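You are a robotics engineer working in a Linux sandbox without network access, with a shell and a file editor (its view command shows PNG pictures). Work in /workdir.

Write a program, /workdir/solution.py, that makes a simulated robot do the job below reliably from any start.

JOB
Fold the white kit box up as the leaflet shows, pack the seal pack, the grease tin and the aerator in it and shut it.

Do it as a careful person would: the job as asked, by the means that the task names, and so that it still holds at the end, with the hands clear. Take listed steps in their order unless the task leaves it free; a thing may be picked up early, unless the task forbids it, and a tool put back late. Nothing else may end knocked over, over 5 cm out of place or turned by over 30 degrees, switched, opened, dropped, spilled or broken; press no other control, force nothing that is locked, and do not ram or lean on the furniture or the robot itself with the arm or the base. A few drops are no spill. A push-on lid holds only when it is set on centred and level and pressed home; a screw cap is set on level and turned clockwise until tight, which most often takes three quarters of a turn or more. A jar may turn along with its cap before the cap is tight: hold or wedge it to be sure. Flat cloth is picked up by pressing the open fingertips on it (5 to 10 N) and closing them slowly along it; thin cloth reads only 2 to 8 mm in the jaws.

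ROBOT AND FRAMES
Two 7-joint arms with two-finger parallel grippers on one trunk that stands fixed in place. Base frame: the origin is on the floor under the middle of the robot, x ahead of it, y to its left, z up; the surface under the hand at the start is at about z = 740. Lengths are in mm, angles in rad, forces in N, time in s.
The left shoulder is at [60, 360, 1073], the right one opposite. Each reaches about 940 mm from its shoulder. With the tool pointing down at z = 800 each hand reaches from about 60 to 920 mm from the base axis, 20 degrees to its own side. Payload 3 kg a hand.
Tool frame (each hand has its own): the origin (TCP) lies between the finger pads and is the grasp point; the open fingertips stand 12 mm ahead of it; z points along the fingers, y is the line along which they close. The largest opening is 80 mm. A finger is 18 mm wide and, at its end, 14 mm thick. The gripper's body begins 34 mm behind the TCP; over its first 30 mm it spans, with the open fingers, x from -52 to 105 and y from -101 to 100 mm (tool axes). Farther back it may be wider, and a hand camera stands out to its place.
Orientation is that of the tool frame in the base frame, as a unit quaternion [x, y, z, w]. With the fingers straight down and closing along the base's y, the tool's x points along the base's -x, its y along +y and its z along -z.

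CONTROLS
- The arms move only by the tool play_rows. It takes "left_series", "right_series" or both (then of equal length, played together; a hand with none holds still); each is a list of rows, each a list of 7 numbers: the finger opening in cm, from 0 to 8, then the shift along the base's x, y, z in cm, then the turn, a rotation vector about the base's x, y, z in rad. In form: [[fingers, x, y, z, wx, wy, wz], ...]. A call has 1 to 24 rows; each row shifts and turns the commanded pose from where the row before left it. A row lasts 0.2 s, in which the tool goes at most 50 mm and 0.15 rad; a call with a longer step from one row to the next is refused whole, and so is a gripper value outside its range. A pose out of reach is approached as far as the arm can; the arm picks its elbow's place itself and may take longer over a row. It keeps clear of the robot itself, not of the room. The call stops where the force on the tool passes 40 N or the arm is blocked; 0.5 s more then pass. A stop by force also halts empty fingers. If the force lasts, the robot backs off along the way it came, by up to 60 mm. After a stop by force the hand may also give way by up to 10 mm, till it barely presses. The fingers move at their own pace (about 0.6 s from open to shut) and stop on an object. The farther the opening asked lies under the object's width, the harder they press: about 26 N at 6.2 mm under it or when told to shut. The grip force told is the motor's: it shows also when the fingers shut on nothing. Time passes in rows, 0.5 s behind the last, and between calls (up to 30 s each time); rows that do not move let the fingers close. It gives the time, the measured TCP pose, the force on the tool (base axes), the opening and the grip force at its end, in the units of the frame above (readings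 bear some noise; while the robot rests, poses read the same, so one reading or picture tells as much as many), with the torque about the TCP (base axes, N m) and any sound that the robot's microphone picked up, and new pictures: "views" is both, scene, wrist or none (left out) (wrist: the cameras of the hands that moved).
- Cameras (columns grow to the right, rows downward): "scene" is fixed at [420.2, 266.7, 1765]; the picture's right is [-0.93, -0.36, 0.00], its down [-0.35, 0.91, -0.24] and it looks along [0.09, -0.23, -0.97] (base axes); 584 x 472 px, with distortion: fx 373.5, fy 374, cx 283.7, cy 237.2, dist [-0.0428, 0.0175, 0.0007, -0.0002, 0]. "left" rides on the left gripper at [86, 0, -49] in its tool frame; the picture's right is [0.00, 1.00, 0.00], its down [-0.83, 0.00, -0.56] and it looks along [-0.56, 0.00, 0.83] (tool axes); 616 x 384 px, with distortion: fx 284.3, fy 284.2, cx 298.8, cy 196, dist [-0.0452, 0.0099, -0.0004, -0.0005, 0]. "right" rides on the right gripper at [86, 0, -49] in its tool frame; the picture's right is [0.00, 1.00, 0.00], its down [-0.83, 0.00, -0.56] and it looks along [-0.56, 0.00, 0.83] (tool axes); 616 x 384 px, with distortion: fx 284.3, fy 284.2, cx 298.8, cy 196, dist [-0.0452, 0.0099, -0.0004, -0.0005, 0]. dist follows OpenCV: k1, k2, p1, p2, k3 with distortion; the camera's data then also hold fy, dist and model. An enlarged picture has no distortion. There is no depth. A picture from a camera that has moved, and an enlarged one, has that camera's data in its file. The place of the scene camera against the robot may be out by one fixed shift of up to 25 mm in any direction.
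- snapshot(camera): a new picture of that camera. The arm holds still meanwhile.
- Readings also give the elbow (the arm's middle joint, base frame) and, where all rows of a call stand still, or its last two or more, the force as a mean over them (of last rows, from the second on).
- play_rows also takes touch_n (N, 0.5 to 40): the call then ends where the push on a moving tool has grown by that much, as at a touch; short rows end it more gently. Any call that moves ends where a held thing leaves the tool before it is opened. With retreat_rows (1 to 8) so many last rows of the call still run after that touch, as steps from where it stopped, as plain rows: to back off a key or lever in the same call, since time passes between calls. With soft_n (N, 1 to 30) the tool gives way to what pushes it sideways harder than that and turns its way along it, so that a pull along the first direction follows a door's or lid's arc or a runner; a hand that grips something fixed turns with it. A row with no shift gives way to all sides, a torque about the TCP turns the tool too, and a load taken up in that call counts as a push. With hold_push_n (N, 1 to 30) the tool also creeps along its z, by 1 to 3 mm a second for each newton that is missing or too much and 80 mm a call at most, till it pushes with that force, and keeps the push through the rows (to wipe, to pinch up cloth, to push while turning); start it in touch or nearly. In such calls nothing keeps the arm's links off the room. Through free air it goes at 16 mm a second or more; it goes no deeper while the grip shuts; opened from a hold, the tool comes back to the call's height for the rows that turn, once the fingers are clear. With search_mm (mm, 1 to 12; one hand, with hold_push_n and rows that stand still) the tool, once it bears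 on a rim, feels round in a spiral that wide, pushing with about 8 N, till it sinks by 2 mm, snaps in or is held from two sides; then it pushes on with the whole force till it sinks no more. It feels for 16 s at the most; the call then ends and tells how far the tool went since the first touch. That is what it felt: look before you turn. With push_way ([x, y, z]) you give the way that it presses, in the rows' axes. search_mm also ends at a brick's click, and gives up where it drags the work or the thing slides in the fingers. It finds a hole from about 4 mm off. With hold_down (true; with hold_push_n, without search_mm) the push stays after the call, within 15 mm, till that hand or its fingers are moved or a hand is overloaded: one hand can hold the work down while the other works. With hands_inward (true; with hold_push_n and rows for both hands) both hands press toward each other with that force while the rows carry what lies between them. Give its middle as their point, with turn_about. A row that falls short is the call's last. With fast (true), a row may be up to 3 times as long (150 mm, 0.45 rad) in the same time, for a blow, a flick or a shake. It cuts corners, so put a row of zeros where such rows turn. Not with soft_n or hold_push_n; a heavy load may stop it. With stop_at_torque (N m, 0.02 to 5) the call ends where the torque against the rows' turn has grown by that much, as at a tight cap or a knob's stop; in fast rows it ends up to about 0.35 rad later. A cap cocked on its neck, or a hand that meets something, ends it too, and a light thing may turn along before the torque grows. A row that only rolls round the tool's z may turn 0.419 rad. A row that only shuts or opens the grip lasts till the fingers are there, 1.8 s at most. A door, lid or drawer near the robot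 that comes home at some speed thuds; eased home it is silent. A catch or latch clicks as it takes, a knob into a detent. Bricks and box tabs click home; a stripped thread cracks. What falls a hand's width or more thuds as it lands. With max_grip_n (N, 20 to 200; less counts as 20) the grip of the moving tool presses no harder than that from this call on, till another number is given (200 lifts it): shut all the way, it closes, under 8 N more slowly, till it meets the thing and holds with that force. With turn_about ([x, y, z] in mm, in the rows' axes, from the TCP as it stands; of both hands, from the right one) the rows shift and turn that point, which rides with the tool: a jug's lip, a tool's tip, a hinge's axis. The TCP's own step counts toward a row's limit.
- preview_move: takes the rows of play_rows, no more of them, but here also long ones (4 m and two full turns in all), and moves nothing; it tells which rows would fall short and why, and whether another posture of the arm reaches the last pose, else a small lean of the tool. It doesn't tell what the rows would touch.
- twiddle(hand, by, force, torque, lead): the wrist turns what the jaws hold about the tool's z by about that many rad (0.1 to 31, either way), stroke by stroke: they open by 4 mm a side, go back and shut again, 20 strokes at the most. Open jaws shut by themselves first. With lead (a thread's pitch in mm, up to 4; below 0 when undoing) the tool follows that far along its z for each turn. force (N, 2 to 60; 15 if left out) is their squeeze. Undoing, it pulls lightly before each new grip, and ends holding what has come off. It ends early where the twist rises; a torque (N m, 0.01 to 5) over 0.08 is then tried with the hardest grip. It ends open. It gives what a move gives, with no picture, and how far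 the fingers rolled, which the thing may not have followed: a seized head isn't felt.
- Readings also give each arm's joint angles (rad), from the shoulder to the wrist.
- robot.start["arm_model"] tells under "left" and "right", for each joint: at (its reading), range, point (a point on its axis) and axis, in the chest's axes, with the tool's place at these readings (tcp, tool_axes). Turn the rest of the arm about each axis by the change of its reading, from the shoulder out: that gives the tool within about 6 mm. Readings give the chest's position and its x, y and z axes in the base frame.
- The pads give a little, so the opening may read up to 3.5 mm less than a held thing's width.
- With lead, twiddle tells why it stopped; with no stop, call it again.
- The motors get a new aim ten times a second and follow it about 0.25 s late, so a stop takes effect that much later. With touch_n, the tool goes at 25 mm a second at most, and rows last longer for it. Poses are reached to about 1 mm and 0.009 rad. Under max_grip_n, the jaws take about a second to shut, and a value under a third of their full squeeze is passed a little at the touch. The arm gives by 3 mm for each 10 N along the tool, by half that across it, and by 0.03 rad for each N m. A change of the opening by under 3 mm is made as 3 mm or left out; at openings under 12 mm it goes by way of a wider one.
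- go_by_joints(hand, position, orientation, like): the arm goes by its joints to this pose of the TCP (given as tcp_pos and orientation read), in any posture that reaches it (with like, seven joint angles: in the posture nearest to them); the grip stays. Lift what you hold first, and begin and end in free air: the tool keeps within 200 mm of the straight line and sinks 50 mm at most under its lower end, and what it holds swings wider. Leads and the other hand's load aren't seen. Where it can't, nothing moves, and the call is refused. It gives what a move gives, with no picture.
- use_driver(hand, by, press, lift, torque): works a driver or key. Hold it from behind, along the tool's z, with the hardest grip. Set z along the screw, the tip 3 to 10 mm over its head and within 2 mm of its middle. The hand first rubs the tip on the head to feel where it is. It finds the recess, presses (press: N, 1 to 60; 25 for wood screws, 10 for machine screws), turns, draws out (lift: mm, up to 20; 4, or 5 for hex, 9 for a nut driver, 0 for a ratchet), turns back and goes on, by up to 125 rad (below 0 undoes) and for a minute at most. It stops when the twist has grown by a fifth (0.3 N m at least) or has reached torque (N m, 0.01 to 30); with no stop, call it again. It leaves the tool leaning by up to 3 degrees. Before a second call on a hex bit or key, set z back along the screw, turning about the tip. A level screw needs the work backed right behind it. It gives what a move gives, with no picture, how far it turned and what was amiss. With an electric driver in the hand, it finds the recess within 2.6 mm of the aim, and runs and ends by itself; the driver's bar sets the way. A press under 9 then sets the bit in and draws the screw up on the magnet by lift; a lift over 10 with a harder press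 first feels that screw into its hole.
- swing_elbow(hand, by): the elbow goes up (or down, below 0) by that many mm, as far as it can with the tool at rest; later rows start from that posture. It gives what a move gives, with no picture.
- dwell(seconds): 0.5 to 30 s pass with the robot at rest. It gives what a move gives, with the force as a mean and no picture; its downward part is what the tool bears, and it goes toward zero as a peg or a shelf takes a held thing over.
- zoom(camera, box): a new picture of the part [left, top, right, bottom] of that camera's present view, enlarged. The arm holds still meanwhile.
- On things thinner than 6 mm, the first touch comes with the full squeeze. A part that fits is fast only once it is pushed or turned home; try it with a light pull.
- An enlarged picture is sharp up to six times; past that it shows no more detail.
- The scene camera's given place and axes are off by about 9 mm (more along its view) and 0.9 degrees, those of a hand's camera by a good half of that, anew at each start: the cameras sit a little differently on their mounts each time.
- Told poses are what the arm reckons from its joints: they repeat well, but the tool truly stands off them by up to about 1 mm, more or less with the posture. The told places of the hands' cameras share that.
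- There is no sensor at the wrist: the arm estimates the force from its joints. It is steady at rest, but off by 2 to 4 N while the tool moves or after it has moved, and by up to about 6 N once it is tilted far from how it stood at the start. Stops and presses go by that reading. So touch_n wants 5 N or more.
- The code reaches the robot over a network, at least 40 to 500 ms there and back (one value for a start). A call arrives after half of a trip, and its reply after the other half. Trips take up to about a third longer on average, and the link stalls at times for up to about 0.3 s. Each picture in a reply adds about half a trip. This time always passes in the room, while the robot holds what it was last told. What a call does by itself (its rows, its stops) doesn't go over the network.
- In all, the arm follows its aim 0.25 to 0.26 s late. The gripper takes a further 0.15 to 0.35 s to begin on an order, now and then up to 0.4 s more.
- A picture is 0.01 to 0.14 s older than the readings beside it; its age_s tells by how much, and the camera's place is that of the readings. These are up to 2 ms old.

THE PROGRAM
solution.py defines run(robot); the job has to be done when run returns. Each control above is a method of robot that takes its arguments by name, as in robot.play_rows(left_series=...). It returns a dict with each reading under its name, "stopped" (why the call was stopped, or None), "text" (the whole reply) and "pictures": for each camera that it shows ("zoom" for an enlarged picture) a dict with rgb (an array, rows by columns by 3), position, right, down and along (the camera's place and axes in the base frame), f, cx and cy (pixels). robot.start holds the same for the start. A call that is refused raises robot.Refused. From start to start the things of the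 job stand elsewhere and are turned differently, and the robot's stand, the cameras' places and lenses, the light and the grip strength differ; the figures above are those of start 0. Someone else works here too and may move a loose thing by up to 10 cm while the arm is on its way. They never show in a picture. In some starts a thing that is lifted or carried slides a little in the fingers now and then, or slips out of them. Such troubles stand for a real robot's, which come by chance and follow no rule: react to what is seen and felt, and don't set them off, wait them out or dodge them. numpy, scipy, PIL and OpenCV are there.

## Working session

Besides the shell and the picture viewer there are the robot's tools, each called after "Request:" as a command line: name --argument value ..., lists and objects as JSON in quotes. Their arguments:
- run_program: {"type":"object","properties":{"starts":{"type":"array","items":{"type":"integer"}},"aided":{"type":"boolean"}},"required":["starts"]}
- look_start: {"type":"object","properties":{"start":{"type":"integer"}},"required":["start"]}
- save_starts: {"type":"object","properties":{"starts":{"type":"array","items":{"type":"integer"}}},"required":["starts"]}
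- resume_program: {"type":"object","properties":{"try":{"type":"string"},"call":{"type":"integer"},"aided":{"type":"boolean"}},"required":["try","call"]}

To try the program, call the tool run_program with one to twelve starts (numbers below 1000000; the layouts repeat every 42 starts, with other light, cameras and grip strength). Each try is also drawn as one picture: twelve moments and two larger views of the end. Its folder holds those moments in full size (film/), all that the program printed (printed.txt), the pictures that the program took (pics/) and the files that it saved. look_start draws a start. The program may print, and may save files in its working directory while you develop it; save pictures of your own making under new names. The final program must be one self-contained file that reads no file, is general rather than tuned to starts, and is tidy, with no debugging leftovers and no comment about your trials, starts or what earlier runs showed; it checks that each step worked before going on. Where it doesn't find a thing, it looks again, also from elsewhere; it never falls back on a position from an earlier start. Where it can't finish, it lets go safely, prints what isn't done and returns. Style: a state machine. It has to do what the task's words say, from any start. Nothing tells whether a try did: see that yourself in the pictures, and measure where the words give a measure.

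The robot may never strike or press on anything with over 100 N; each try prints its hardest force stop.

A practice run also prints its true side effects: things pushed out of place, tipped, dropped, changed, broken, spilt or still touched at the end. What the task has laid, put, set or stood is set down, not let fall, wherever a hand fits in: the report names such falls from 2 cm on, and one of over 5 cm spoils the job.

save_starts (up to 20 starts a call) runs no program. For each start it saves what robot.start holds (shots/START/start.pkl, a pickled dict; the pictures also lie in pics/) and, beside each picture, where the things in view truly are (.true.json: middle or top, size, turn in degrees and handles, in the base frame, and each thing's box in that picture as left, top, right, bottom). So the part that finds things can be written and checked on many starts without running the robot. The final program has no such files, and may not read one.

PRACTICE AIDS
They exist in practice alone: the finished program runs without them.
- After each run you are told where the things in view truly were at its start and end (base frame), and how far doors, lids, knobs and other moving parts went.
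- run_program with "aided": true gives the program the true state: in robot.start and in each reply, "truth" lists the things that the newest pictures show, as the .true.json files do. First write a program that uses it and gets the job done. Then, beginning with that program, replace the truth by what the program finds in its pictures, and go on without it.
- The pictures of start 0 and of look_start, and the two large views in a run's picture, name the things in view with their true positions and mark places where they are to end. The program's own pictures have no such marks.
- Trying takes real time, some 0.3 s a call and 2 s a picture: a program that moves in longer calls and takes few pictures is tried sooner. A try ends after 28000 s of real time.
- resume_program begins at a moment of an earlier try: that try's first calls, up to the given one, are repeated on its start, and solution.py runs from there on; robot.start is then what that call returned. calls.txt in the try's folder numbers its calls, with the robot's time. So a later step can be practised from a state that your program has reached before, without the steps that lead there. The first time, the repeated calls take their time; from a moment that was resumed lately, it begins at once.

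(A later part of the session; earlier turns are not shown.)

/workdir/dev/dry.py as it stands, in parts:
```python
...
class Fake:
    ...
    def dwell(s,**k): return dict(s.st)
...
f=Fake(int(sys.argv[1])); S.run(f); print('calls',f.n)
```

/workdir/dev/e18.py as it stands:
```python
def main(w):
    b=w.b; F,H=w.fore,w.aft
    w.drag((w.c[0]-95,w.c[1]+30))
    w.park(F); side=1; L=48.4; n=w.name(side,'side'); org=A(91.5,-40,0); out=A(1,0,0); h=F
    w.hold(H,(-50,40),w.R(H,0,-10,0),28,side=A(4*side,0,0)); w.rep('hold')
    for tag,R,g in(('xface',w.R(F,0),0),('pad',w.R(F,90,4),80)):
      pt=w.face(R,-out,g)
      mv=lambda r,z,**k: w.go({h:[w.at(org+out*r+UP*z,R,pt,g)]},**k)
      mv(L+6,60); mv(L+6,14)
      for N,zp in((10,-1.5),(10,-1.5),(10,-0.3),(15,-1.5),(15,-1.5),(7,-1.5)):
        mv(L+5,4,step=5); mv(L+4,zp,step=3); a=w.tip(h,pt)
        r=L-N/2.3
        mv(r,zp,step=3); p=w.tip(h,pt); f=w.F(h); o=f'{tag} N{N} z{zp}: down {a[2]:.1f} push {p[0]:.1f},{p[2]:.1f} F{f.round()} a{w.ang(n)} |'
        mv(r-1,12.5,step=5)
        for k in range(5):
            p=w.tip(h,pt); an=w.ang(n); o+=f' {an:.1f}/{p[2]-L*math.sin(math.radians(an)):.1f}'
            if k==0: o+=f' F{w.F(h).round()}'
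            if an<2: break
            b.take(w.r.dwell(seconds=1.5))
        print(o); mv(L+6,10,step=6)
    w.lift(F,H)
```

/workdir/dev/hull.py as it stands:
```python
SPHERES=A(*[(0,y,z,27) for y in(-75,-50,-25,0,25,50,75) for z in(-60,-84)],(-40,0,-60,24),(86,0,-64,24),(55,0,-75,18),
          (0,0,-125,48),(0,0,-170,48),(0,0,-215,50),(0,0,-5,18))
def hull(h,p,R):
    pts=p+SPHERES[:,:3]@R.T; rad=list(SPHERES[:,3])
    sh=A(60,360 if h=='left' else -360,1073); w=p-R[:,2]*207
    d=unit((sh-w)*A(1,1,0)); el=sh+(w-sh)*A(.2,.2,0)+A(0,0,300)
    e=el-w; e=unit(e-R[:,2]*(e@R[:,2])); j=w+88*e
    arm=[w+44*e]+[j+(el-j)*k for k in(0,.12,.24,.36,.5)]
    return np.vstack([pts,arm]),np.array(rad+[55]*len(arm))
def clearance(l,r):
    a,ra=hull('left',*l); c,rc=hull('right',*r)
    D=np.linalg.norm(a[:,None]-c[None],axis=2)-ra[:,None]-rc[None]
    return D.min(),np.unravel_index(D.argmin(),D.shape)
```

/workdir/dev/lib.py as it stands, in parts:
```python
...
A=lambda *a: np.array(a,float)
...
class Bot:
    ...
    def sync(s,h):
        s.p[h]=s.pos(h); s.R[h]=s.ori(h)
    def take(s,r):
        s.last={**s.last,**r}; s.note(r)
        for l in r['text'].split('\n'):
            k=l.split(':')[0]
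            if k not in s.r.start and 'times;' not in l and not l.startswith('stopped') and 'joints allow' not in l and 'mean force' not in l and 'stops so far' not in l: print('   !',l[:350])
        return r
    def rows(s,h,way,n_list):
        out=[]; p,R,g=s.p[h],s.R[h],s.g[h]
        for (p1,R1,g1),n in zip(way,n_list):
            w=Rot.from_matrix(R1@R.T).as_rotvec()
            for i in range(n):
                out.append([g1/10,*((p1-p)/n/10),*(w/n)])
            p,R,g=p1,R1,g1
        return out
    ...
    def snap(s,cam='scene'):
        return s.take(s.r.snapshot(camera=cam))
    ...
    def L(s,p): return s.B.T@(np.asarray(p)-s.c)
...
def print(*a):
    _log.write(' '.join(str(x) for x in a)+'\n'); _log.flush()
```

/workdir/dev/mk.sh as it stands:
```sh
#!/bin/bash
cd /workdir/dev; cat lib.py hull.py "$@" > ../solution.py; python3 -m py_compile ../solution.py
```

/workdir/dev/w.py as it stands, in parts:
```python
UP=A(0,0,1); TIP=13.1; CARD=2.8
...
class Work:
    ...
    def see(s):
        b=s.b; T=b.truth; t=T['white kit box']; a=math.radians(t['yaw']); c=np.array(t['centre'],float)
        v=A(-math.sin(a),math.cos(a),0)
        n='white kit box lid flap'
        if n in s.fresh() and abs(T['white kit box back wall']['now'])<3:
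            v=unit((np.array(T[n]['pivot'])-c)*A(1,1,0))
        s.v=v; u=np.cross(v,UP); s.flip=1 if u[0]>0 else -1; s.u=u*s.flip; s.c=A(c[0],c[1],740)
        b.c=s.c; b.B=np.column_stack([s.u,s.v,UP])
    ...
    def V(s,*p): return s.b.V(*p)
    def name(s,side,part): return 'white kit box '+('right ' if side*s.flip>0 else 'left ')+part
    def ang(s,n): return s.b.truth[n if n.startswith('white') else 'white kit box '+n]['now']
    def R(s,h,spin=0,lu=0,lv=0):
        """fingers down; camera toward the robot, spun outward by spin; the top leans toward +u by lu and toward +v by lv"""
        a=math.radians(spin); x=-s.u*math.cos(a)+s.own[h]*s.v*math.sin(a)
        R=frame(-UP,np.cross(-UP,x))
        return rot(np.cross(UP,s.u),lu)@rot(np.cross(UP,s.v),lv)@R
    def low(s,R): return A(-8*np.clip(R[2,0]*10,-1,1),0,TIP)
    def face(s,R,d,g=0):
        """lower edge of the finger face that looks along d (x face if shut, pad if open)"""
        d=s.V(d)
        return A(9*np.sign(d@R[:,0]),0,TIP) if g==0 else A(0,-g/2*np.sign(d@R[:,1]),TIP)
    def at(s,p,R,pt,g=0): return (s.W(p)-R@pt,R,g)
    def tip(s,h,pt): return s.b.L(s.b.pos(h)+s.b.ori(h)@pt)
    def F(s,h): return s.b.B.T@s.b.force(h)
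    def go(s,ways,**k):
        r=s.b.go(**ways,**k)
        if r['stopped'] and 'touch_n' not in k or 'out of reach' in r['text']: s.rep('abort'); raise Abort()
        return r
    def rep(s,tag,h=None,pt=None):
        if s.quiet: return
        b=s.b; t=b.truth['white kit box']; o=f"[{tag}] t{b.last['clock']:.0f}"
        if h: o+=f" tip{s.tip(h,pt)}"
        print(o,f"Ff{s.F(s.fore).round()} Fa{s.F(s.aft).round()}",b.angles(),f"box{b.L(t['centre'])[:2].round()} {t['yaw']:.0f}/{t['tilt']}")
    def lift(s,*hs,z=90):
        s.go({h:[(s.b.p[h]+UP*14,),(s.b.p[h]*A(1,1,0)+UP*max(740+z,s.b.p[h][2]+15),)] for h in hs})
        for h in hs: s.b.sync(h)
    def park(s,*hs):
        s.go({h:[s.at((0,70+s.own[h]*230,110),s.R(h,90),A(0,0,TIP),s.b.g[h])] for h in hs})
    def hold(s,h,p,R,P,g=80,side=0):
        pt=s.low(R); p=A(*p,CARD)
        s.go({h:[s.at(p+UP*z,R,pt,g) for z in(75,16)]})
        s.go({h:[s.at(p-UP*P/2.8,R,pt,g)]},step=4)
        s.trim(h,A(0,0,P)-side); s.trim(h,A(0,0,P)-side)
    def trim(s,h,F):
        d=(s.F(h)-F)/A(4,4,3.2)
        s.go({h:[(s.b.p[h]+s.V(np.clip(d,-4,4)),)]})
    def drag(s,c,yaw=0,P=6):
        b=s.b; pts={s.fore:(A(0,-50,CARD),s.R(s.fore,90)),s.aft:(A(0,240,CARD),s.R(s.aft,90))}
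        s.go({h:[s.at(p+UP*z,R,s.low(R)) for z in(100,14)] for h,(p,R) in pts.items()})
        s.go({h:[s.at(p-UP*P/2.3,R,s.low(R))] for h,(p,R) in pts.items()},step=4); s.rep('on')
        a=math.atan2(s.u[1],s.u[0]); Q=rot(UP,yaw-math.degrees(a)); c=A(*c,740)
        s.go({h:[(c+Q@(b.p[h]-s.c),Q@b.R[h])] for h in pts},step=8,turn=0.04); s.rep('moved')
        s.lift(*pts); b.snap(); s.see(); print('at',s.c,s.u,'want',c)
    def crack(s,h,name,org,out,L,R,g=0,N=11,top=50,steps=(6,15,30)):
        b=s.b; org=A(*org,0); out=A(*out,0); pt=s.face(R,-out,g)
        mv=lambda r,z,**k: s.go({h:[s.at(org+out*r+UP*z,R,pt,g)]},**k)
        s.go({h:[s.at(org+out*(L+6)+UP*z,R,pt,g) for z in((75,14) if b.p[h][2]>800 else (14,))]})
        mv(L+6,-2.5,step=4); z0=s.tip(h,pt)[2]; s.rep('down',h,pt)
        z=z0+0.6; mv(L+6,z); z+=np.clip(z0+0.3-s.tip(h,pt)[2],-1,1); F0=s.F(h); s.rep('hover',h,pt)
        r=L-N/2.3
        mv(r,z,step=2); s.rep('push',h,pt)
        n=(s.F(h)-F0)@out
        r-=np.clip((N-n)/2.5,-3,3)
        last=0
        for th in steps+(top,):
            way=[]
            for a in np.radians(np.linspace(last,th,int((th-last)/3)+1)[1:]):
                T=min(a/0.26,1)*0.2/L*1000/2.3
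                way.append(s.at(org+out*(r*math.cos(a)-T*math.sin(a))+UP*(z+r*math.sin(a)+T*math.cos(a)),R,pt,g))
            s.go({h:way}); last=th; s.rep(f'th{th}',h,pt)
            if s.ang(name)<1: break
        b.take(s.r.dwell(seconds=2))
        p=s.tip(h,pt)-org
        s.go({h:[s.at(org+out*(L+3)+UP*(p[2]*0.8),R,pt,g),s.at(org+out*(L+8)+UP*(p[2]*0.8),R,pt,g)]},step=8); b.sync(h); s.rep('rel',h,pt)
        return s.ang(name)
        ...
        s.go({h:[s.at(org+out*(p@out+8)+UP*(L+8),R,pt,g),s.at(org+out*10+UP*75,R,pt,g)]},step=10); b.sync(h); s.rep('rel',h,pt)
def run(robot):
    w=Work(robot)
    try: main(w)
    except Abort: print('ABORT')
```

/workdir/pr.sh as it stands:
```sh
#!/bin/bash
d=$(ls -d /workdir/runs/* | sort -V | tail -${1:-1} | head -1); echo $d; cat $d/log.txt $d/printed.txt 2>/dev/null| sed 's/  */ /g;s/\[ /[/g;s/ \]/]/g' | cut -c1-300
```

Request:
run_program --starts '[24]' --aided true

```text
start 24: the program ran to its end; ended at 63 s after 41 calls; force stops 1, the hardest at 40 N; side effects: kit box is still touched; picture: runs/037_start24/film.png
truly, at the start (base frame, mm): white kit box middle [580.0, 10.0, 741.0], turned 176.0 degrees; seal pack middle [757.0, 238.0, 750.0], turned 52.0 degrees; white kit box inside top [580.0, 8.0, 743.0], turned 176.0 degrees; grease tin middle [816.0, 340.0, 750.0], turned -145.0 degrees; aerator middle [653.0, -572.0, 749.0], turned 133.0 degrees; white kit box left lid wing middle [667.0, -237.0, 741.0], turned to 0.0 degrees (shut 90.0, open 0.0); white kit box lid middle [561.0, -226.0, 741.0], turned to 0.0 degrees (shut 90.0, open 0.0); white kit box inner wall middle [594.0, 184.0, 741.0], turned to 0.0 degrees (shut 90.0, open 0.0); white kit box wall top middle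 [591.0, 157.0, 741.0], turned to -0.0 degrees (shut 90.0, open 0.0); white kit box lid flap middle [553.0, -336.0, 741.0], turned to 0.0 degrees (shut 90.0, open 0.0); white kit box front wall middle [589.0, 130.0, 741.0], turned to -0.0 degrees (shut 90.0, open 0.0); white kit box back wall middle [570.0, -111.0, 741.0], turned to -0.0 degrees (shut 90.0, open 0.0); white kit box right front ear middle [474.0, 141.0, 741.0], turned to -0.0 degrees (shut 90.0, open 0.0); white kit box left back ear middle [686.0, -119.0, 741.0], turned to 0.0 degrees (shut 90.0, open 0.0); white kit box right lid wing middle [456.0, -221.0, 741.0], turned to 0.0 degrees (shut 90.0, open 0.0); white kit box left front ear middle [705.0, 123.0, 741.0], turned to -0.0 degrees (shut 90.0, open 0.0)
truly, at the end (base frame, mm): white kit box middle [500.0, 38.0, 741.0], turned 179.0 degrees; seal pack middle [757.0, 238.0, 750.0], turned 52.0 degrees; white kit box inside top [500.0, 37.0, 743.0], turned 179.0 degrees; grease tin middle [816.0, 340.0, 750.0], turned -145.0 degrees; aerator middle [653.0, -572.0, 749.0], turned 133.0 degrees; white kit box left side middle [616.0, 37.0, 742.0], turned to 0.6 degrees (shut 90.0, open 0.0); white kit box right side middle [385.0, 39.0, 742.0], turned to 0.1 degrees (shut 90.0, open 0.0); white kit box back wall middle [499.0, -82.0, 742.0], turned to 0.1 degrees (shut 90.0, open 0.0); white kit box left front ear middle [617.0, 160.0, 742.0], turned to 0.3 degrees (shut 90.0, open 0.0); white kit box right back ear middle [384.0, -81.0, 742.0], turned to 0.1 degrees (shut 90.0, open 0.0); white kit box left back ear middle [615.0, -83.0, 742.0], turned to 0.3 degrees (shut 90.0, open 0.0); white kit box front wall middle [501.0, 159.0, 742.0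], turned to 0.0 degrees (shut 90.0, open 0.0); white kit box right front ear middle [386.0, 162.0, 742.0], turned to 0.1 degrees (shut 90.0, open 0.0); white kit box wall top middle [502.0, 187.0, 742.0], turned to -0.0 degrees (shut 90.0, open 0.0); white kit box lid middle [498.0, -198.0, 742.0], turned to -0.1 degrees (shut 90.0, open 0.0); white kit box inner wall middle [502.0, 214.0, 742.0], turned to -0.0 degrees (shut 90.0, open 0.0)
truly, parts that move: white kit box left lid wing turns from 90 (shut) to 0 (open) degrees: 0 at the start, 0 to 0 on the way, 0 at the end; white kit box lid turns from 90 (shut) to 0 (open) degrees: 0 at the start, -0.3 to 0 on the way, -0.1 at the end; white kit box inner wall turns from 90 (shut) to 0 (open) degrees: 0 at the start, 0 to 0 on the way, -0 at the end; white kit box wall top turns from 90 (shut) to 0 (open) degrees: -0 at the start, -0 to -0 on the way, -0 at the end; white kit box lid flap turns from 90 (shut) to 0 (open) degrees: 0 at the start, 0 to 0 on the way, 0 at the end; white kit box front wall turns from 90 (shut) to 0 (open) degrees: -0 at the start, -0 to -0 on the way, 0 at the end; white kit box back wall turns from 90 (shut) to 0 (open) degrees: -0 at the start, -0 to 0.3 on the way, 0.1 at the end; white kit box right front ear turns from 90 (shut) to 0 (open) degrees: -0 at the start, -0 to 0.1 on the way, 0.1 at the end
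```

```bash
cd /workdir; ./pr.sh
```

```text
/workdir/runs/037_start24
[on] t6 Ff[0. -1. 4.] Fa[-4. -0. 6.] box[0. 0.] 176/0
[moved] t9 Ff[2. -0. 5.] Fa[3. 1. 6.] box[-80. -21.] 179/0
 ! taken
at [501. 37. 740.] [1. -0. -0.] want [485. 40. 740.]
[hold] t20 Ff[0. -1. 1.] Fa[-6. 2. 28.] box[1. -1.] 179/0
xface N10 z-1.5: down -0.4 push 139.1,0.8 F[9. 1. 0.] a0.6 | 0.7/14.6 F[8. -2. -1.]
xface N10 z-1.5: down -0.8 push 138.8,0.6 F[8. -1. -0.] a0.6 | 0.6/14.3 F[6. -1. -1.]
xface N10 z-0.3: down 0.6 push 138.9,2.1 F[8. 1. 1.] a0.5 | 0.7/13.4 F[0. 0. -1.]
xface N15 z-1.5: down -0.3 push 138.0,1.5 F[10. -0. -1.] a0.7 | 0.7/15.1 F[9. -2. -0.]
xface N15 z-1.5: down -0.2 push 137.9,1.3 F[11. -2. -1.] a0.6 | 0.6/15.4 F[10. -1. -1.]
STOP: stopped in row 3 (right hand): the force on the tool passed its limit at 40 N (the readings are from after the stop); the commanded pose is now the measured one
[abort] t63 Ff[1. -0. -1.] Fa[-2. -1. 6.] ls=1 box[-1. -1.] 179/0
ABORT
```

```bash
cd /workdir/dev; sed -i 's/w.drag((w.c\[0\]-95,w.c\[1\]+30))/w.drag((550,50))/' e18.py; ./mk.sh w.py e18.py
```

```text
(no output)
```

Request:
run_program --starts '[24]' --aided true

```text
start 24: the program ran to its end; ended at 110 s after 75 calls; force stops 0; side effects: none; picture: runs/038_start24/film.png
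truly, at the start (base frame, mm): white kit box middle [580.0, 10.0, 741.0], turned 176.0 degrees; seal pack middle [757.0, 238.0, 750.0], turned 52.0 degrees; white kit box inside top [580.0, 8.0, 743.0], turned 176.0 degrees; grease tin middle [816.0, 340.0, 750.0], turned -145.0 degrees; aerator middle [653.0, -572.0, 749.0], turned 133.0 degrees; white kit box left lid wing middle [667.0, -237.0, 741.0], turned to 0.0 degrees (shut 90.0, open 0.0); white kit box lid middle [561.0, -226.0, 741.0], turned to 0.0 degrees (shut 90.0, open 0.0); white kit box inner wall middle [594.0, 184.0, 741.0], turned to 0.0 degrees (shut 90.0, open 0.0); white kit box wall top middle [591.0, 157.0, 741.0], turned to -0.0 degrees (shut 90.0, open 0.0); white kit box lid flap middle [553.0, -336.0, 741.0], turned to 0.0 degrees (shut 90.0, open 0.0); white kit box front wall middle [589.0, 130.0, 741.0], turned to -0.0 degrees (shut 90.0, open 0.0); white kit box back wall middle [570.0, -111.0, 741.0], turned to -0.0 degrees (shut 90.0, open 0.0); white kit box right front ear middle [474.0, 141.0, 741.0], turned to -0.0 degrees (shut 90.0, open 0.0); white kit box left back ear middle [686.0, -119.0, 741.0], turned to 0.0 degrees (shut 90.0, open 0.0); white kit box right lid wing middle [456.0, -221.0, 741.0], turned to 0.0 degrees (shut 90.0, open 0.0); white kit box left front ear middle [705.0, 123.0, 741.0], turned to -0.0 degrees (shut 90.0, open 0.0)
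truly, at the end (base frame, mm): white kit box middle [556.0, 48.0, 742.0], turned 180.0 degrees; seal pack middle [757.0, 238.0, 750.0], turned 52.0 degrees; white kit box inside top [556.0, 46.0, 743.0], turned 180.0 degrees; grease tin middle [816.0, 340.0, 750.0], turned -145.0 degrees; aerator middle [653.0, -572.0, 749.0], turned 133.0 degrees; white kit box left side middle [672.0, 48.0, 742.0], turned to 0.0 degrees (shut 90.0, open 0.0); white kit box right side middle [440.0, 49.0, 742.0], turned to 0.0 degrees (shut 90.0, open 0.0); white kit box left front ear middle [672.0, 170.0, 742.0], turned to 0.0 degrees (shut 90.0, open 0.0); white kit box back wall middle [556.0, -73.0, 741.0], turned to -0.0 degrees (shut 90.0, open 0.0); white kit box right back ear middle [440.0, -72.0, 742.0], turned to 0.0 degrees (shut 90.0, open 0.0); white kit box front wall middle [556.0, 169.0, 742.0], turned to 0.0 degrees (shut 90.0, open 0.0); white kit box left back ear middle [671.0, -72.0, 742.0], turned to 0.0 degrees (shut 90.0, open 0.0); white kit box wall top middle [556.0, 196.0, 742.0], turned to -0.0 degrees (shut 90.0, open 0.0); white kit box inner wall middle [557.0, 223.0, 742.0], turned to -0.0 degrees (shut 90.0, open 0.0); white kit box right front ear middle [441.0, 171.0, 742.0], turned to 0.0 degrees (shut 90.0, open 0.0); white kit box lid middle [555.0, -188.0, 741.0], turned to 0.0 degrees (shut 90.0, open 0.0)
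truly, parts that move: white kit box left lid wing turns from 90 (shut) to 0 (open) degrees: 0 at the start, 0 to 0 on the way, 0 at the end; white kit box lid turns from 90 (shut) to 0 (open) degrees: 0 at the start, 0 to 0 on the way, 0 at the end; white kit box inner wall turns from 90 (shut) to 0 (open) degrees: 0 at the start, 0 to 0 on the way, -0 at the end; white kit box wall top turns from 90 (shut) to 0 (open) degrees: -0 at the start, -0 to -0 on the way, -0 at the end; white kit box lid flap turns from 90 (shut) to 0 (open) degrees: 0 at the start, 0 to 0 on the way, 0 at the end; white kit box front wall turns from 90 (shut) to 0 (open) degrees: -0 at the start, -0 to -0 on the way, 0 at the end; white kit box back wall turns from 90 (shut) to 0 (open) degrees: -0 at the start, -0 to -0 on the way, -0 at the end; white kit box right front ear turns from 90 (shut) to 0 (open) degrees: -0 at the start, -0 to -0 on the way, 0 at the end
```

```bash
cd /workdir; ./pr.sh
```

```text
/workdir/runs/038_start24
[on] t6 Ff[-0. 0. 4.] Fa[-2. 0. 7.] box[0. 0.] 176/0
[moved] t8 Ff[2. 1. 2.] Fa[-1. 3. 8.] box[-26. -34.] 179/0
 ! taken
at [556. 46. 740.] [1. -0. -0.] want [550. 50. 740.]
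[hold] t19 Ff[1. -0. 1.] Fa[-6. 2. 26.] box[1. -0.] 179/0
xface N10 z-1.5: down -0.7 push 138.9,1.2 F[11. -0. 1.] a1.3 | 0.7/13.4 F[0. 0. -1.]
xface N10 z-1.5: down 0.3 push 138.3,1.2 F[10. 0. 0.] a2.0 | 0.7/13.0 F[-0. -1. -2.]
xface N10 z-0.3: down 1.3 push 134.3,2.1 F[1. -0. 0.] a-0.0 | -0.0/14.2 F[0. -0. -1.]
xface N15 z-1.5: down 0.4 push 134.0,2.1 F[3. -0. 4.] a-0.0 | -0.0/14.7 F[1. 1. -0.]
xface N15 z-1.5: down 0.7 push 137.6,2.3 F[11. -0. -0.] a1.4 | 1.0/13.2 F[-0. -1. 0.]
xface N7 z-1.5: down 0.7 push 138.0,0.2 F[4. -1. -0.] a1.1 | 1.2/13.2 F[-0. 1. -1.]
pad N10 z-1.5: down 1.5 push 138.0,2.2 F[7. 0. -1.] a2.1 | 0.6/14.7 F[0. -1. -1.]
pad N10 z-1.5: down 1.3 push 136.0,2.1 F[1. -1. 3.] a-0.0 | -0.0/14.2 F[-0. 0. -1.]
pad N10 z-0.3: down 2.8 push 136.1,2.4 F[-0. -1. 0.] a-0.0 | -0.0/15.3 F[0. 1. 0.]
pad N15 z-1.5: down 1.7 push 134.6,2.5 F[2. -2. 2.] a-0.0 | -0.0/15.5 F[-0. 0. 1.]
pad N15 z-1.5: down 1.5 push 135.1,2.3 F[2. -1. 2.] a-0.0 | -0.0/15.8 F[-0. -0. -1.]
pad N7 z-1.5: down 1.8 push 138.7,2.1 F[1. -1. 1.] a0.0 | -0.0/15.6 F[-0. -0. -1.]
```

```bash
cd /workdir/dev; cat > e18.py <<'E'
def main(w):
    b=w.b; F,H=w.fore,w.aft
    w.drag((550,50))
    w.park(F); side=1; L=48.4; n=w.name(side,'side'); org=A(91.5,-40,0); out=A(1,0,0); h=F
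    w.hold(H,(-35,45),w.R(H,0,-10,0),28,side=A(6*side,0,0)); w.rep('hold')
    d=lambda r,z,**k: w.go({h:[(b.p[h]+w.V(out*r+UP*z),)]},**k)
    for tag,R,g in(('xface',w.R(F,0),0),('xlean',w.R(F,0,3),0),('pad',w.R(F,90,4),80),('pad10',w.R(F,90,12),80)):
      pt=w.face(R,-out,g)
      mv=lambda r,z,**k: w.go({h:[w.at(org+out*r+UP*z,R,pt,g)]},**k)
      mv(L+8,40)
      for N,fast in((10,0),(16,0),(12,1)):
        mv(L+8,12); b.sync(h)
        mv(L+3,-3.5,step=4); a=w.tip(h,pt); fa=w.F(h)
        d(-(a[0]-91.5-L)-N/2.3-1,-1,step=3); p=w.tip(h,pt); f=w.F(h); o=f'{tag} N{N}: down {a[0]:.1f},{a[2]:.1f} F{fa[2]:.0f} push {p[0]:.1f},{p[2]:.1f} F{f.round()} a{w.ang(n)} |'
        for k,(dr,dz) in enumerate(((0,5),(0,3),(-.4,3),(-.6,3),(-.7,3),(0,0),(0,0)) if not fast else ((-1.7,17),(0,0),(0,0),(0,0))):
            if dz: d(dr,dz,step=9)
            else: b.take(w.r.dwell(seconds=2))
            p=w.tip(h,pt); an=w.ang(n); f=w.F(h); o+=f' {an:.1f}/{p[2]-a[2]-L*math.sin(math.radians(an)):.1f}/N{f[0]:.0f}'
            if f[0]<2: break
        print(o); d(14,0,step=6)
    w.lift(F,H)
E
./mk.sh w.py e18.py; python3 dry.py 24 5
```

```text
calls 74
```

Request:
run_program --starts '[24]' --aided true

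```text
start 24: the program ran to its end; ended at 137 s after 95 calls; force stops 0; side effects: none; picture: runs/039_start24/film.png
truly, at the start (base frame, mm): white kit box middle [580.0, 10.0, 741.0], turned 176.0 degrees; seal pack middle [757.0, 238.0, 750.0], turned 52.0 degrees; white kit box inside top [580.0, 8.0, 743.0], turned 176.0 degrees; grease tin middle [816.0, 340.0, 750.0], turned -145.0 degrees; aerator middle [653.0, -572.0, 749.0], turned 133.0 degrees; white kit box left lid wing middle [667.0, -237.0, 741.0], turned to 0.0 degrees (shut 90.0, open 0.0); white kit box lid middle [561.0, -226.0, 741.0], turned to 0.0 degrees (shut 90.0, open 0.0); white kit box inner wall middle [594.0, 184.0, 741.0], turned to 0.0 degrees (shut 90.0, open 0.0); white kit box wall top middle [591.0, 157.0, 741.0], turned to -0.0 degrees (shut 90.0, open 0.0); white kit box lid flap middle [553.0, -336.0, 741.0], turned to 0.0 degrees (shut 90.0, open 0.0); white kit box front wall middle [589.0, 130.0, 741.0], turned to -0.0 degrees (shut 90.0, open 0.0); white kit box back wall middle [570.0, -111.0, 741.0], turned to -0.0 degrees (shut 90.0, open 0.0); white kit box right front ear middle [474.0, 141.0, 741.0], turned to -0.0 degrees (shut 90.0, open 0.0); white kit box left back ear middle [686.0, -119.0, 741.0], turned to 0.0 degrees (shut 90.0, open 0.0); white kit box right lid wing middle [456.0, -221.0, 741.0], turned to 0.0 degrees (shut 90.0, open 0.0); white kit box left front ear middle [705.0, 123.0, 741.0], turned to -0.0 degrees (shut 90.0, open 0.0)
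truly, at the end (base frame, mm): white kit box middle [556.0, 48.0, 742.0], turned -179.0 degrees; seal pack middle [757.0, 238.0, 750.0], turned 52.0 degrees; white kit box inside top [556.0, 46.0, 743.0], turned -179.0 degrees; grease tin middle [816.0, 340.0, 750.0], turned -145.0 degrees; aerator middle [653.0, -572.0, 749.0], turned 133.0 degrees; white kit box left side middle [671.0, 49.0, 742.0], turned to 0.0 degrees (shut 90.0, open 0.0); white kit box back wall middle [557.0, -73.0, 741.0], turned to -0.0 degrees (shut 90.0, open 0.0); white kit box left front ear middle [670.0, 172.0, 742.0], turned to 0.0 degrees (shut 90.0, open 0.0); white kit box right side middle [440.0, 46.0, 742.0], turned to 0.0 degrees (shut 90.0, open 0.0); white kit box right back ear middle [442.0, -74.0, 742.0], turned to 0.0 degrees (shut 90.0, open 0.0); white kit box front wall middle [554.0, 169.0, 742.0], turned to 0.0 degrees (shut 90.0, open 0.0); white kit box left back ear middle [673.0, -71.0, 742.0], turned to 0.0 degrees (shut 90.0, open 0.0); white kit box wall top middle [554.0, 196.0, 742.0], turned to -0.0 degrees (shut 90.0, open 0.0); white kit box inner wall middle [553.0, 223.0, 742.0], turned to -0.0 degrees (shut 90.0, open 0.0); white kit box right front ear middle [439.0, 169.0, 742.0], turned to -0.0 degrees (shut 90.0, open 0.0); white kit box lid middle [559.0, -189.0, 741.0], turned to -0.0 degrees (shut 90.0, open 0.0)
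truly, parts that move: white kit box left lid wing turns from 90 (shut) to 0 (open) degrees: 0 at the start, 0 to 0 on the way, 0 at the end; white kit box lid turns from 90 (shut) to 0 (open) degrees: 0 at the start, 0 to 0 on the way, -0 at the end; white kit box inner wall turns from 90 (shut) to 0 (open) degrees: 0 at the start, 0 to 0 on the way, -0 at the end; white kit box wall top turns from 90 (shut) to 0 (open) degrees: -0 at the start, -0 to -0 on the way, -0 at the end; white kit box lid flap turns from 90 (shut) to 0 (open) degrees: 0 at the start, 0 to 0 on the way, 0 at the end; white kit box front wall turns from 90 (shut) to 0 (open) degrees: -0 at the start, -0 to -0 on the way, 0 at the end; white kit box back wall turns from 90 (shut) to 0 (open) degrees: -0 at the start, -0 to -0 on the way, -0 at the end; white kit box right front ear turns from 90 (shut) to 0 (open) degrees: -0 at the start, -0 to -0 on the way, -0 at the end
```

```bash
cd /workdir; ./pr.sh
```

```text
/workdir/runs/039_start24
[on] t6 Ff[0. -1. 4.] Fa[-4. -0. 6.] box[0. 0.] 176/0
[moved] t8 Ff[3. 2. 3.] Fa[0. 2. 4.] box[-24. -33.] 178/0
 ! taken
at [558. 45. 740.] [1. -0. -0.] want [550. 50. 740.]
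[hold] t19 Ff[0. -0. 1.] Fa[-8. 2. 28.] box[1. -0.] 178/0
xface N10: down 143.9,-0.9 F5 push 139.1,-1.0 F[11. -0. 3.] a0.0 | 3.2/0.0/N11 5.5/1.0/N12 0.6/7.3/N1
xface N16: down 143.4,-0.8 F6 push 137.9,-0.8 F[15. -1. 2.] a0.5 | 4.6/-0.5/N15 6.7/-0.7/N14 10.2/-0.5/N13 -0.0/10.1/N-0
xface N12: down 143.2,-0.8 F6 push 138.1,-0.9 F[8. -0. 3.] a0.0 | 0.6/13.1/N0
xlean N10: down 144.7,-0.2 F8 push 138.0,-0.1 F[8. -0. 5.] a0.6 | 2.3/-0.6/N11 0.2/3.0/N0
xlean N16: down 144.0,-0.0 F7 push 137.6,-0.1 F[15. 0. 4.] a0.1 | 2.4/-0.2/N14 4.4/0.7/N10 -0.0/6.1/N0
xlean N12: down 143.9,0.0 F10 push 136.4,-0.3 F[10. -1. 6.] a0.0 | 0.8/10.8/N0
 ! the left forearm leant on something, up to 8 N
 ! the left forearm leant on something, up to 6 N
pad N10: down 144.7,-0.3 F7 push 137.4,-0.1 F[5. -0. 6.] a0.8 | 2.8/-0.6/N8 5.7/-0.7/N7 9.0/-0.6/N8 11.7/0.0/N7 0.0/12.5/N-0
pad N16: down 143.9,-0.1 F9 push 136.3,-0.2 F[9. 0. 8.] a-0.0 | 1.3/-0.1/N11 4.3/-0.1/N11 7.9/-0.2/N11 11.4/-0.1/N11 14.3/-0.1/N11 14.4/-0.2/N10 14.4/-0.2/N10
pad N12: down 144.0,-0.1 F8 push 136.2,-0.2 F[6. -2. 6.] a0.0 | 0.0/12.1/N1
pad10 N10: down 144.7,1.6 F13 push 138.3,1.7 F[7. 1. 9.] a0.0 | -0.0/0.5/N4 -0.0/1.0/N1
pad10 N16: down 144.9,1.7 F10 push 135.2,1.6 F[7. -0. 6.] a-0.0 | -0.0/0.9/N3 -0.0/1.7/N1
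pad10 N12: down 144.8,1.6 F10 push 137.0,1.8 F[7. -0. 8.] a-0.0 | -0.0/11.0/N1
```

```bash
cd /workdir/dev; cat > e19.py <<'E'
import re
def prev(b,ways):
    a={h+'_series':[[float(x) for x in r] for r in b.rows(h,way,[1]*len(way))] for h,way in ways.items()}
    r=b.r.preview_move(**a); o=''
    for h in('left','right'):
        t=r.get(h+' hand would fall short')
        if t: o+=h[0]+re.match(r'row ([\d, ]+)',t).group(1).replace(', ','').strip()+('M' if 'other arm' in t else 'S' if 'stretch' in t else '?')+(re.findall(r'short by (\d+)',t)or[''])[0]
    return o or '.'
def main(w):
    b=w.b; F,H=w.fore,w.aft
    w.drag((550,50)); w.park(F,H)
    for lh,ll in((24,0),(24,12),(24,22)):
        for X in(100,23,-23,-100):
            line=f'lean{lh},{ll} X{X}: '
            for dy in(40,60,80,100,120):
                RH=w.R(H,90,0,lh); RL=w.R(F,90,0,-ll); Hp=w.at((0,160,3),RH,w.low(RH),80)
                line+=f"{prev(b,{H:[Hp]*2,F:[w.at((X,-60,30),RL,w.low(RL),80),w.at((X,160-dy,0 if abs(X)>50 else 22),RL,w.low(RL),80)]}):9s}"
            print(line)
    side=1; L=48.4; n=w.name(side,'side'); org=A(91.5,75,0); out=A(1,0,0); h=F
    w.hold(H,(0,165),w.R(H,90,0,24),28,side=A(6*side,0,0)); w.rep('hold')
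    d=lambda r,z,**k: w.go({h:[(b.p[h]+w.V(out*r+UP*z),)]},**k)
    for tag,R,g in(('pad22',w.R(F,90,3,-22),80),('pad12',w.R(F,90,3,-12),80),('pad5',w.R(F,90,3,-5),80)):
      pt=w.face(R,-out,g)+w.low(R)*A(1,0,0)
      mv=lambda r,z,**k: w.go({h:[w.at(org+out*r+UP*z,R,pt,g)]},**k)
      mv(L+8,40)
      for N,fast in((14,0),(17,0),(14,1)):
        mv(L+8,12); b.sync(h)
        mv(L+3,-2.5,step=4); a=w.tip(h,pt); fa=w.F(h)
        d(-(a[0]-91.5-L)-N/2.3-2,-1,step=3); p=w.tip(h,pt); f=w.F(h); o=f'{tag} N{N}: down {a[0]:.1f},{a[2]:.1f} F{fa[2]:.0f} push {p[0]:.1f},{p[2]:.1f} F{f.round()} a{w.ang(n)} |'
        for k,(dr,dz) in enumerate(((0,7),(-.4,4),(-.8,4),(-1,4),(0,0)) if not fast else ((-2.2,19),(0,0))):
            if dz: d(dr,dz,step=7)
            else: b.take(w.r.dwell(seconds=2))
            p=w.tip(h,pt); an=w.ang(n); f=w.F(h); o+=f' {an:.1f}/{p[2]-a[2]-L*math.sin(math.radians(an)):.1f}/N{f[0]:.0f}'
            if f[0]<2: break
        print(o,b.L(b.truth['white kit box']['centre'])[0].round()); d(16,0,step=6)
    w.lift(F,H)
E
./mk.sh w.py e19.py; python3 dry.py 24 5
```

```text
calls 58
```

Request:
run_program --starts '[24]' --aided true

```text
start 24: the program ran to its end; ended at 147 s after 146 calls; force stops 0; side effects: none; picture: runs/040_start24/film.png
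truly, at the start (base frame, mm): white kit box middle [580.0, 10.0, 741.0], turned 176.0 degrees; seal pack middle [757.0, 238.0, 750.0], turned 52.0 degrees; white kit box inside top [580.0, 8.0, 743.0], turned 176.0 degrees; grease tin middle [816.0, 340.0, 750.0], turned -145.0 degrees; aerator middle [653.0, -572.0, 749.0], turned 133.0 degrees; white kit box left lid wing middle [667.0, -237.0, 741.0], turned to 0.0 degrees (shut 90.0, open 0.0); white kit box lid middle [561.0, -226.0, 741.0], turned to 0.0 degrees (shut 90.0, open 0.0); white kit box inner wall middle [594.0, 184.0, 741.0], turned to 0.0 degrees (shut 90.0, open 0.0); white kit box wall top middle [591.0, 157.0, 741.0], turned to -0.0 degrees (shut 90.0, open 0.0); white kit box lid flap middle [553.0, -336.0, 741.0], turned to 0.0 degrees (shut 90.0, open 0.0); white kit box front wall middle [589.0, 130.0, 741.0], turned to -0.0 degrees (shut 90.0, open 0.0); white kit box back wall middle [570.0, -111.0, 741.0], turned to -0.0 degrees (shut 90.0, open 0.0); white kit box right front ear middle [474.0, 141.0, 741.0], turned to -0.0 degrees (shut 90.0, open 0.0); white kit box left back ear middle [686.0, -119.0, 741.0], turned to 0.0 degrees (shut 90.0, open 0.0); white kit box right lid wing middle [456.0, -221.0, 741.0], turned to 0.0 degrees (shut 90.0, open 0.0); white kit box left front ear middle [705.0, 123.0, 741.0], turned to -0.0 degrees (shut 90.0, open 0.0)
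truly, at the end (base frame, mm): white kit box middle [554.0, 45.0, 742.0], turned 180.0 degrees; seal pack middle [757.0, 238.0, 750.0], turned 52.0 degrees; white kit box inside top [554.0, 43.0, 743.0], turned 180.0 degrees; grease tin middle [816.0, 340.0, 750.0], turned -145.0 degrees; aerator middle [653.0, -572.0, 749.0], turned 133.0 degrees; white kit box left back ear middle [668.0, -76.0, 749.0], turned to 0.2 degrees (shut 90.0, open 0.0); white kit box back wall middle [553.0, -76.0, 742.0], turned to -1.2 degrees (shut 90.0, open 0.0); white kit box lid middle [552.0, -192.0, 741.0], turned to 1.0 degrees (shut 90.0, open 0.0); white kit box left side middle [669.0, 44.0, 748.0], turned to 15.2 degrees (shut 90.0, open 0.0); white kit box right back ear middle [438.0, -75.0, 743.0], turned to 0.3 degrees (shut 90.0, open 0.0); white kit box right lid wing middle [447.0, -194.0, 742.0], turned to 0.1 degrees (shut 90.0, open 0.0); white kit box left lid wing middle [658.0, -196.0, 742.0], turned to 0.1 degrees (shut 90.0, open 0.0); white kit box lid flap middle [552.0, -303.0, 742.0], turned to 0.0 degrees (shut 90.0, open 0.0); white kit box right side middle [439.0, 46.0, 742.0], turned to 0.0 degrees (shut 90.0, open 0.0); white kit box left front ear middle [670.0, 166.0, 748.0], turned to -0.1 degrees (shut 90.0, open 0.0); white kit box front wall middle [555.0, 165.0, 742.0], turned to 0.5 degrees (shut 90.0, open 0.0)
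truly, parts that move: white kit box left lid wing turns from 90 (shut) to 0 (open) degrees: 0 at the start, 0 to 0.1 on the way, 0.1 at the end; white kit box lid turns from 90 (shut) to 0 (open) degrees: 0 at the start, 0 to 4.9 on the way, 1 at the end; white kit box inner wall turns from 90 (shut) to 0 (open) degrees: 0 at the start, 0 to 0 on the way, -0 at the end; white kit box wall top turns from 90 (shut) to 0 (open) degrees: -0 at the start, -0 to -0 on the way, 0 at the end; white kit box lid flap turns from 90 (shut) to 0 (open) degrees: 0 at the start, 0 to 0 on the way, 0 at the end; white kit box front wall turns from 90 (shut) to 0 (open) degrees: -0 at the start, -0 to 0.8 on the way, 0.5 at the end; white kit box back wall turns from 90 (shut) to 0 (open) degrees: -0 at the start, -4.2 to -0 on the way, -1.2 at the end; white kit box right front ear turns from 90 (shut) to 0 (open) degrees: -0 at the start, -0 to -0 on the way, 0 at the end
```

```bash
cd /workdir; ./pr.sh
```

```text
/workdir/runs/040_start24
[on] t6 Ff[0. -1. 4.] Fa[-4. -0. 6.] box[0. 0.] 176/0
[moved] t8 Ff[3. 2. 3.] Fa[0. 2. 4.] box[-24. -33.] 178/0
 ! taken
at [558. 45. 740.] [1. -0. -0.] want [550. 50. 740.]
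lean24,0 X100: . . . . . 
lean24,0 X23: . . . . . 
lean24,0 X-23: l2M34 l2M14 . . . 
lean24,0 X-100: l2M51 l2M31 l2M10 . . 
lean24,12 X100: . . . . . 
lean24,12 X23: . . . . . 
lean24,12 X-23: . . . . . 
lean24,12 X-100: l2M10 . . . . 
lean24,22 X100: . . . . . 
lean24,22 X23: . . . . . 
lean24,22 X-23: . . . . . 
lean24,22 X-100: . . . . . 
[hold] t35 Ff[0. -1. 0.] Fa[-7. 1. 29.] box[0. 0.] 178/0
pad22 N14: down 143.9,0.2 F6 push 138.0,-0.0 F[14. 2. 2.] a-0.0 | 5.6/0.4/N14 8.5/1.2/N14 11.0/3.0/N15 14.2/5.2/N16 14.2/4.8/N15 -3.0
pad22 N17: down 144.6,0.1 F5 push 135.9,-0.0 F[16. 3. 0.] a0.3 | 6.5/0.2/N14 9.4/1.3/N15 12.8/2.5/N16 16.6/3.1/N17 17.5/2.3/N16 -6.0
pad22 N14: down 144.4,-0.0 F5 push 135.5,-0.1 F[11. 2. 1.] a4.0 | 21.0/-1.3/N11 21.1/-1.3/N11 -5.0
pad12 N14: down 143.8,-0.2 F5 push 135.3,-0.2 F[10. 1. 2.] a7.3 | 13.5/-6.2/N11 18.2/-6.0/N11 21.6/-5.4/N10 25.6/-5.2/N10 25.8/-5.2/N10 -5.0
pad12 N17: down 143.7,-0.1 F7 push 135.1,-0.3 F[11. 2. 3.] a11.0 | 17.7/-9.7/N10 21.7/-9.6/N8 25.8/-8.9/N8 28.6/-8.2/N7 28.7/-8.2/N7 -5.0
pad12 N14: down 144.2,0.1 F4 push 134.7,-0.0 F[10. 2. 3.] a13.0 | 30.0/-9.2/N7 30.0/-9.3/N7 -5.0
pad5 N14: down 143.3,-0.3 F5 push 134.5,-0.2 F[7. 0. 4.] a14.2 | 19.8/-11.9/N7 23.2/-11.3/N6 26.5/-10.4/N5 28.8/-8.5/N4 28.8/-8.5/N4 -5.0
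pad5 N17: down 143.8,-0.2 F4 push 134.4,-0.6 F[12. 1. 2.] a14.8 | 21.2/-12.3/N9 24.5/-12.4/N8 28.7/-11.5/N7 32.2/-10.7/N7 32.2/-10.7/N6 -5.0
pad5 N14: down 143.5,-0.3 F4 push 134.7,-0.2 F[7. -0. 4.] a15.7 | 31.1/-10.7/N5 31.2/-10.8/N5 -5.0
```

```bash
cd /workdir/dev; python3 - <<'E'
s=open('w.py').read()
i=s.index('    def crack('); j=s.index('def run(robot)')
s=s[:i]+'''    def d(s,h,v,**k): return s.go({h:[(s.b.p[h]+s.V(v),)]},**k)
    def edge(s,R,out,g):
        pt=s.face(R,-out,g)
        if g: pt[0]=s.low(R)[0]
        return pt
    def crack(s,h,name,org,out,L,R,g=80,N=14,top=48):
        b=s.b; org=A(*org,0); out=A(*out,0); pt=s.edge(R,out,g)
        P=lambda r,z: s.at(org+out*r+UP*z,R,pt,g)
        s.go({h:[P(L+7,z) for z in((70,12) if b.p[h][2]>795 else (12,))]}); b.sync(h); F0=s.F(h)
        s.go({h:[P(L+4,-2.5)]},step=4); a=s.tip(h,pt)
        r=L-N/2.3-2
        s.go({h:[P(r,-3.5)]},step=3); p=s.tip(h,pt); o=f'crack {name[14:]}: down {a[2]:.1f} push {(p-org)@out:.1f},{p[2]:.1f} F{s.F(h).round()} |'
        arc=lambda t: P(r*math.cos(t)-2*math.sin(t),a[2]+r*math.sin(t)+2*math.cos(t)+(L-r)*0)
        last=0
        for th in(10,22,top):
            s.go({h:[arc(t) for t in np.radians(np.linspace(last,th,int((th-last)/4)+1)[1:])]}); last=th
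            t=math.radians(th); f=s.F(h)-F0; n=f@out*math.cos(t)+f[2]*math.sin(t); o+=f' {s.ang(name):.0f}/N{n:.0f}/z{f[2]:.0f}'
            if n<2.5: break
            r-=np.clip((N-n)/2.5,-2,3)
        ok=n>=2.5
        if ok: b.take(s.r.dwell(seconds=2))
        p=s.tip(h,pt)-org
        s.go({h:[P(L+3,p[2]*0.8),P(L+7,12)]},step=8); print(o,'rest',s.ang(name),'box',b.L(b.truth['white kit box']['centre']).round()[:2])
        return ok
    def over(s,h,name,org,out,L,R,g=80,a0=19,top=150,hold=8):
        b=s.b; org=A(*org,0); out=A(*out,0); pt=s.edge(R,out,g)
        P=lambda r,z: s.at(org+out*r+UP*z,R,pt,g)
        d=min(L*math.sin(math.radians(a0))-2,0.33*L); z0=L*math.sin(math.radians(a0))-d
        s.go({h:[P(L+7,12)]}); b.sync(h); s.go({h:[P(L+6,z0)]},step=5)
        way=[]
        for th in np.linspace(a0,top,int((top-a0)/6)):
            a=math.radians(th); T=2.0
            if th<90: q=(L*math.cos(a)+1.4*math.sin(a)-T,L*math.sin(a)-d)
            else: q=((L-d)*math.cos(a)+(1.4-T)*math.sin(a),1.4+(L-d)*math.sin(a)-(1.4-T)*math.cos(a))
            way.append(P(*q))
        o=f'over {name[14:]}:'
        for k in range(0,len(way),6):
            s.go({h:way[k:k+6]}); o+=f' {s.ang(name):.0f}{s.F(h).round()}'
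        b.take(s.r.dwell(seconds=hold)); o+=f' held {s.ang(name)}'
        p=s.tip(h,pt)-org
        s.go({h:[P(p@out+12,L+6),P(10,72)]},step=10); b.sync(h); print(o,'rest',s.ang(name),'box',b.L(b.truth['white kit box']['centre']).round()[:2])
    def ear(s,h,side,end,top,r=42,z=14,hold=8):
        b=s.b; name=s.name(side,('front' if end<0 else 'back')+' ear'); R=s.R(h,90,0,8*s.own[h]); pt=A(0,0,TIP)
        def P(phi,z,gap=-1):
            t=math.radians(phi); d=A(-side*math.sin(t),end*math.cos(t),0); n=A(side*math.cos(t),end*math.sin(t),0)
            return s.at(A(91.5*side,93.2*end,z)+d*r+n*(1.4+14*abs(n[0])+9*abs(n[1])+gap),R,pt,0)
        s.go({h:[P(0,70,14)]}); b.sync(h); s.go({h:[P(0,z,14)]},step=15); o=f'ear {name[14:]}:'
        ph=np.linspace(0,top,19)
        for k in range(1,19,3):
            s.go({h:[P(t,z) for t in ph[k:k+3]]}); o+=f" {s.ang(name):.0f}/{s.ang(s.name(side,'side')):.0f}/{np.linalg.norm(s.F(h)[:2]):.0f}N"
        b.take(s.r.dwell(seconds=hold)); o+=f' held {s.ang(name)}'
        s.go({h:[P(t,z) for t in np.linspace(top,top*0.5,6)]+[P(top*0.5,z,5),P(top*0.5,70,5)]},step=20)
        print(o,'rest',s.ang(name),s.ang(s.name(side,'side')),'box',b.L(b.truth['white kit box']['centre']).round()[:2])
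    def sides(s):
        F,H=s.fore,s.aft; s.park(F)
        s.hold(H,(0,168),s.R(H,90,0,24),28); s.rep('hold')
        for side in(1,-1):
            s.trim(H,A(-6*side,0,28)); s.trim(H,A(-6*side,0,28))
            n=s.name(side,'side'); R=s.R(F,90,3*side,-18)
            for k in range(3):
                if s.crack(F,n,(91.5*side,78),(side,0),48.4,R): break
            s.over(F,n,(91.5*side,70),(side,0),48.4,R)
        s.park(F); s.lift(H); s.b.snap(); s.see(); s.rep('sides')
    def ears(s):
        F,H=s.fore,s.aft
        s.hold(H,(0,250),s.R(H,90,0,24),24)
        for end in(-1,1):
            for side in(1,-1): s.ear(F,side,end,135)
        s.park(F); s.lift(H); s.b.snap(); s.see(); s.rep('ears')
'''+s[j:]
open('w.py','w').write(s)
E
cat > e20.py <<'E'
def main(w):
    w.drag((550,50)); w.sides(); w.ears()
E
./mk.sh w.py e20.py; python3 dry.py 24 10
```

```text
calls 101
```

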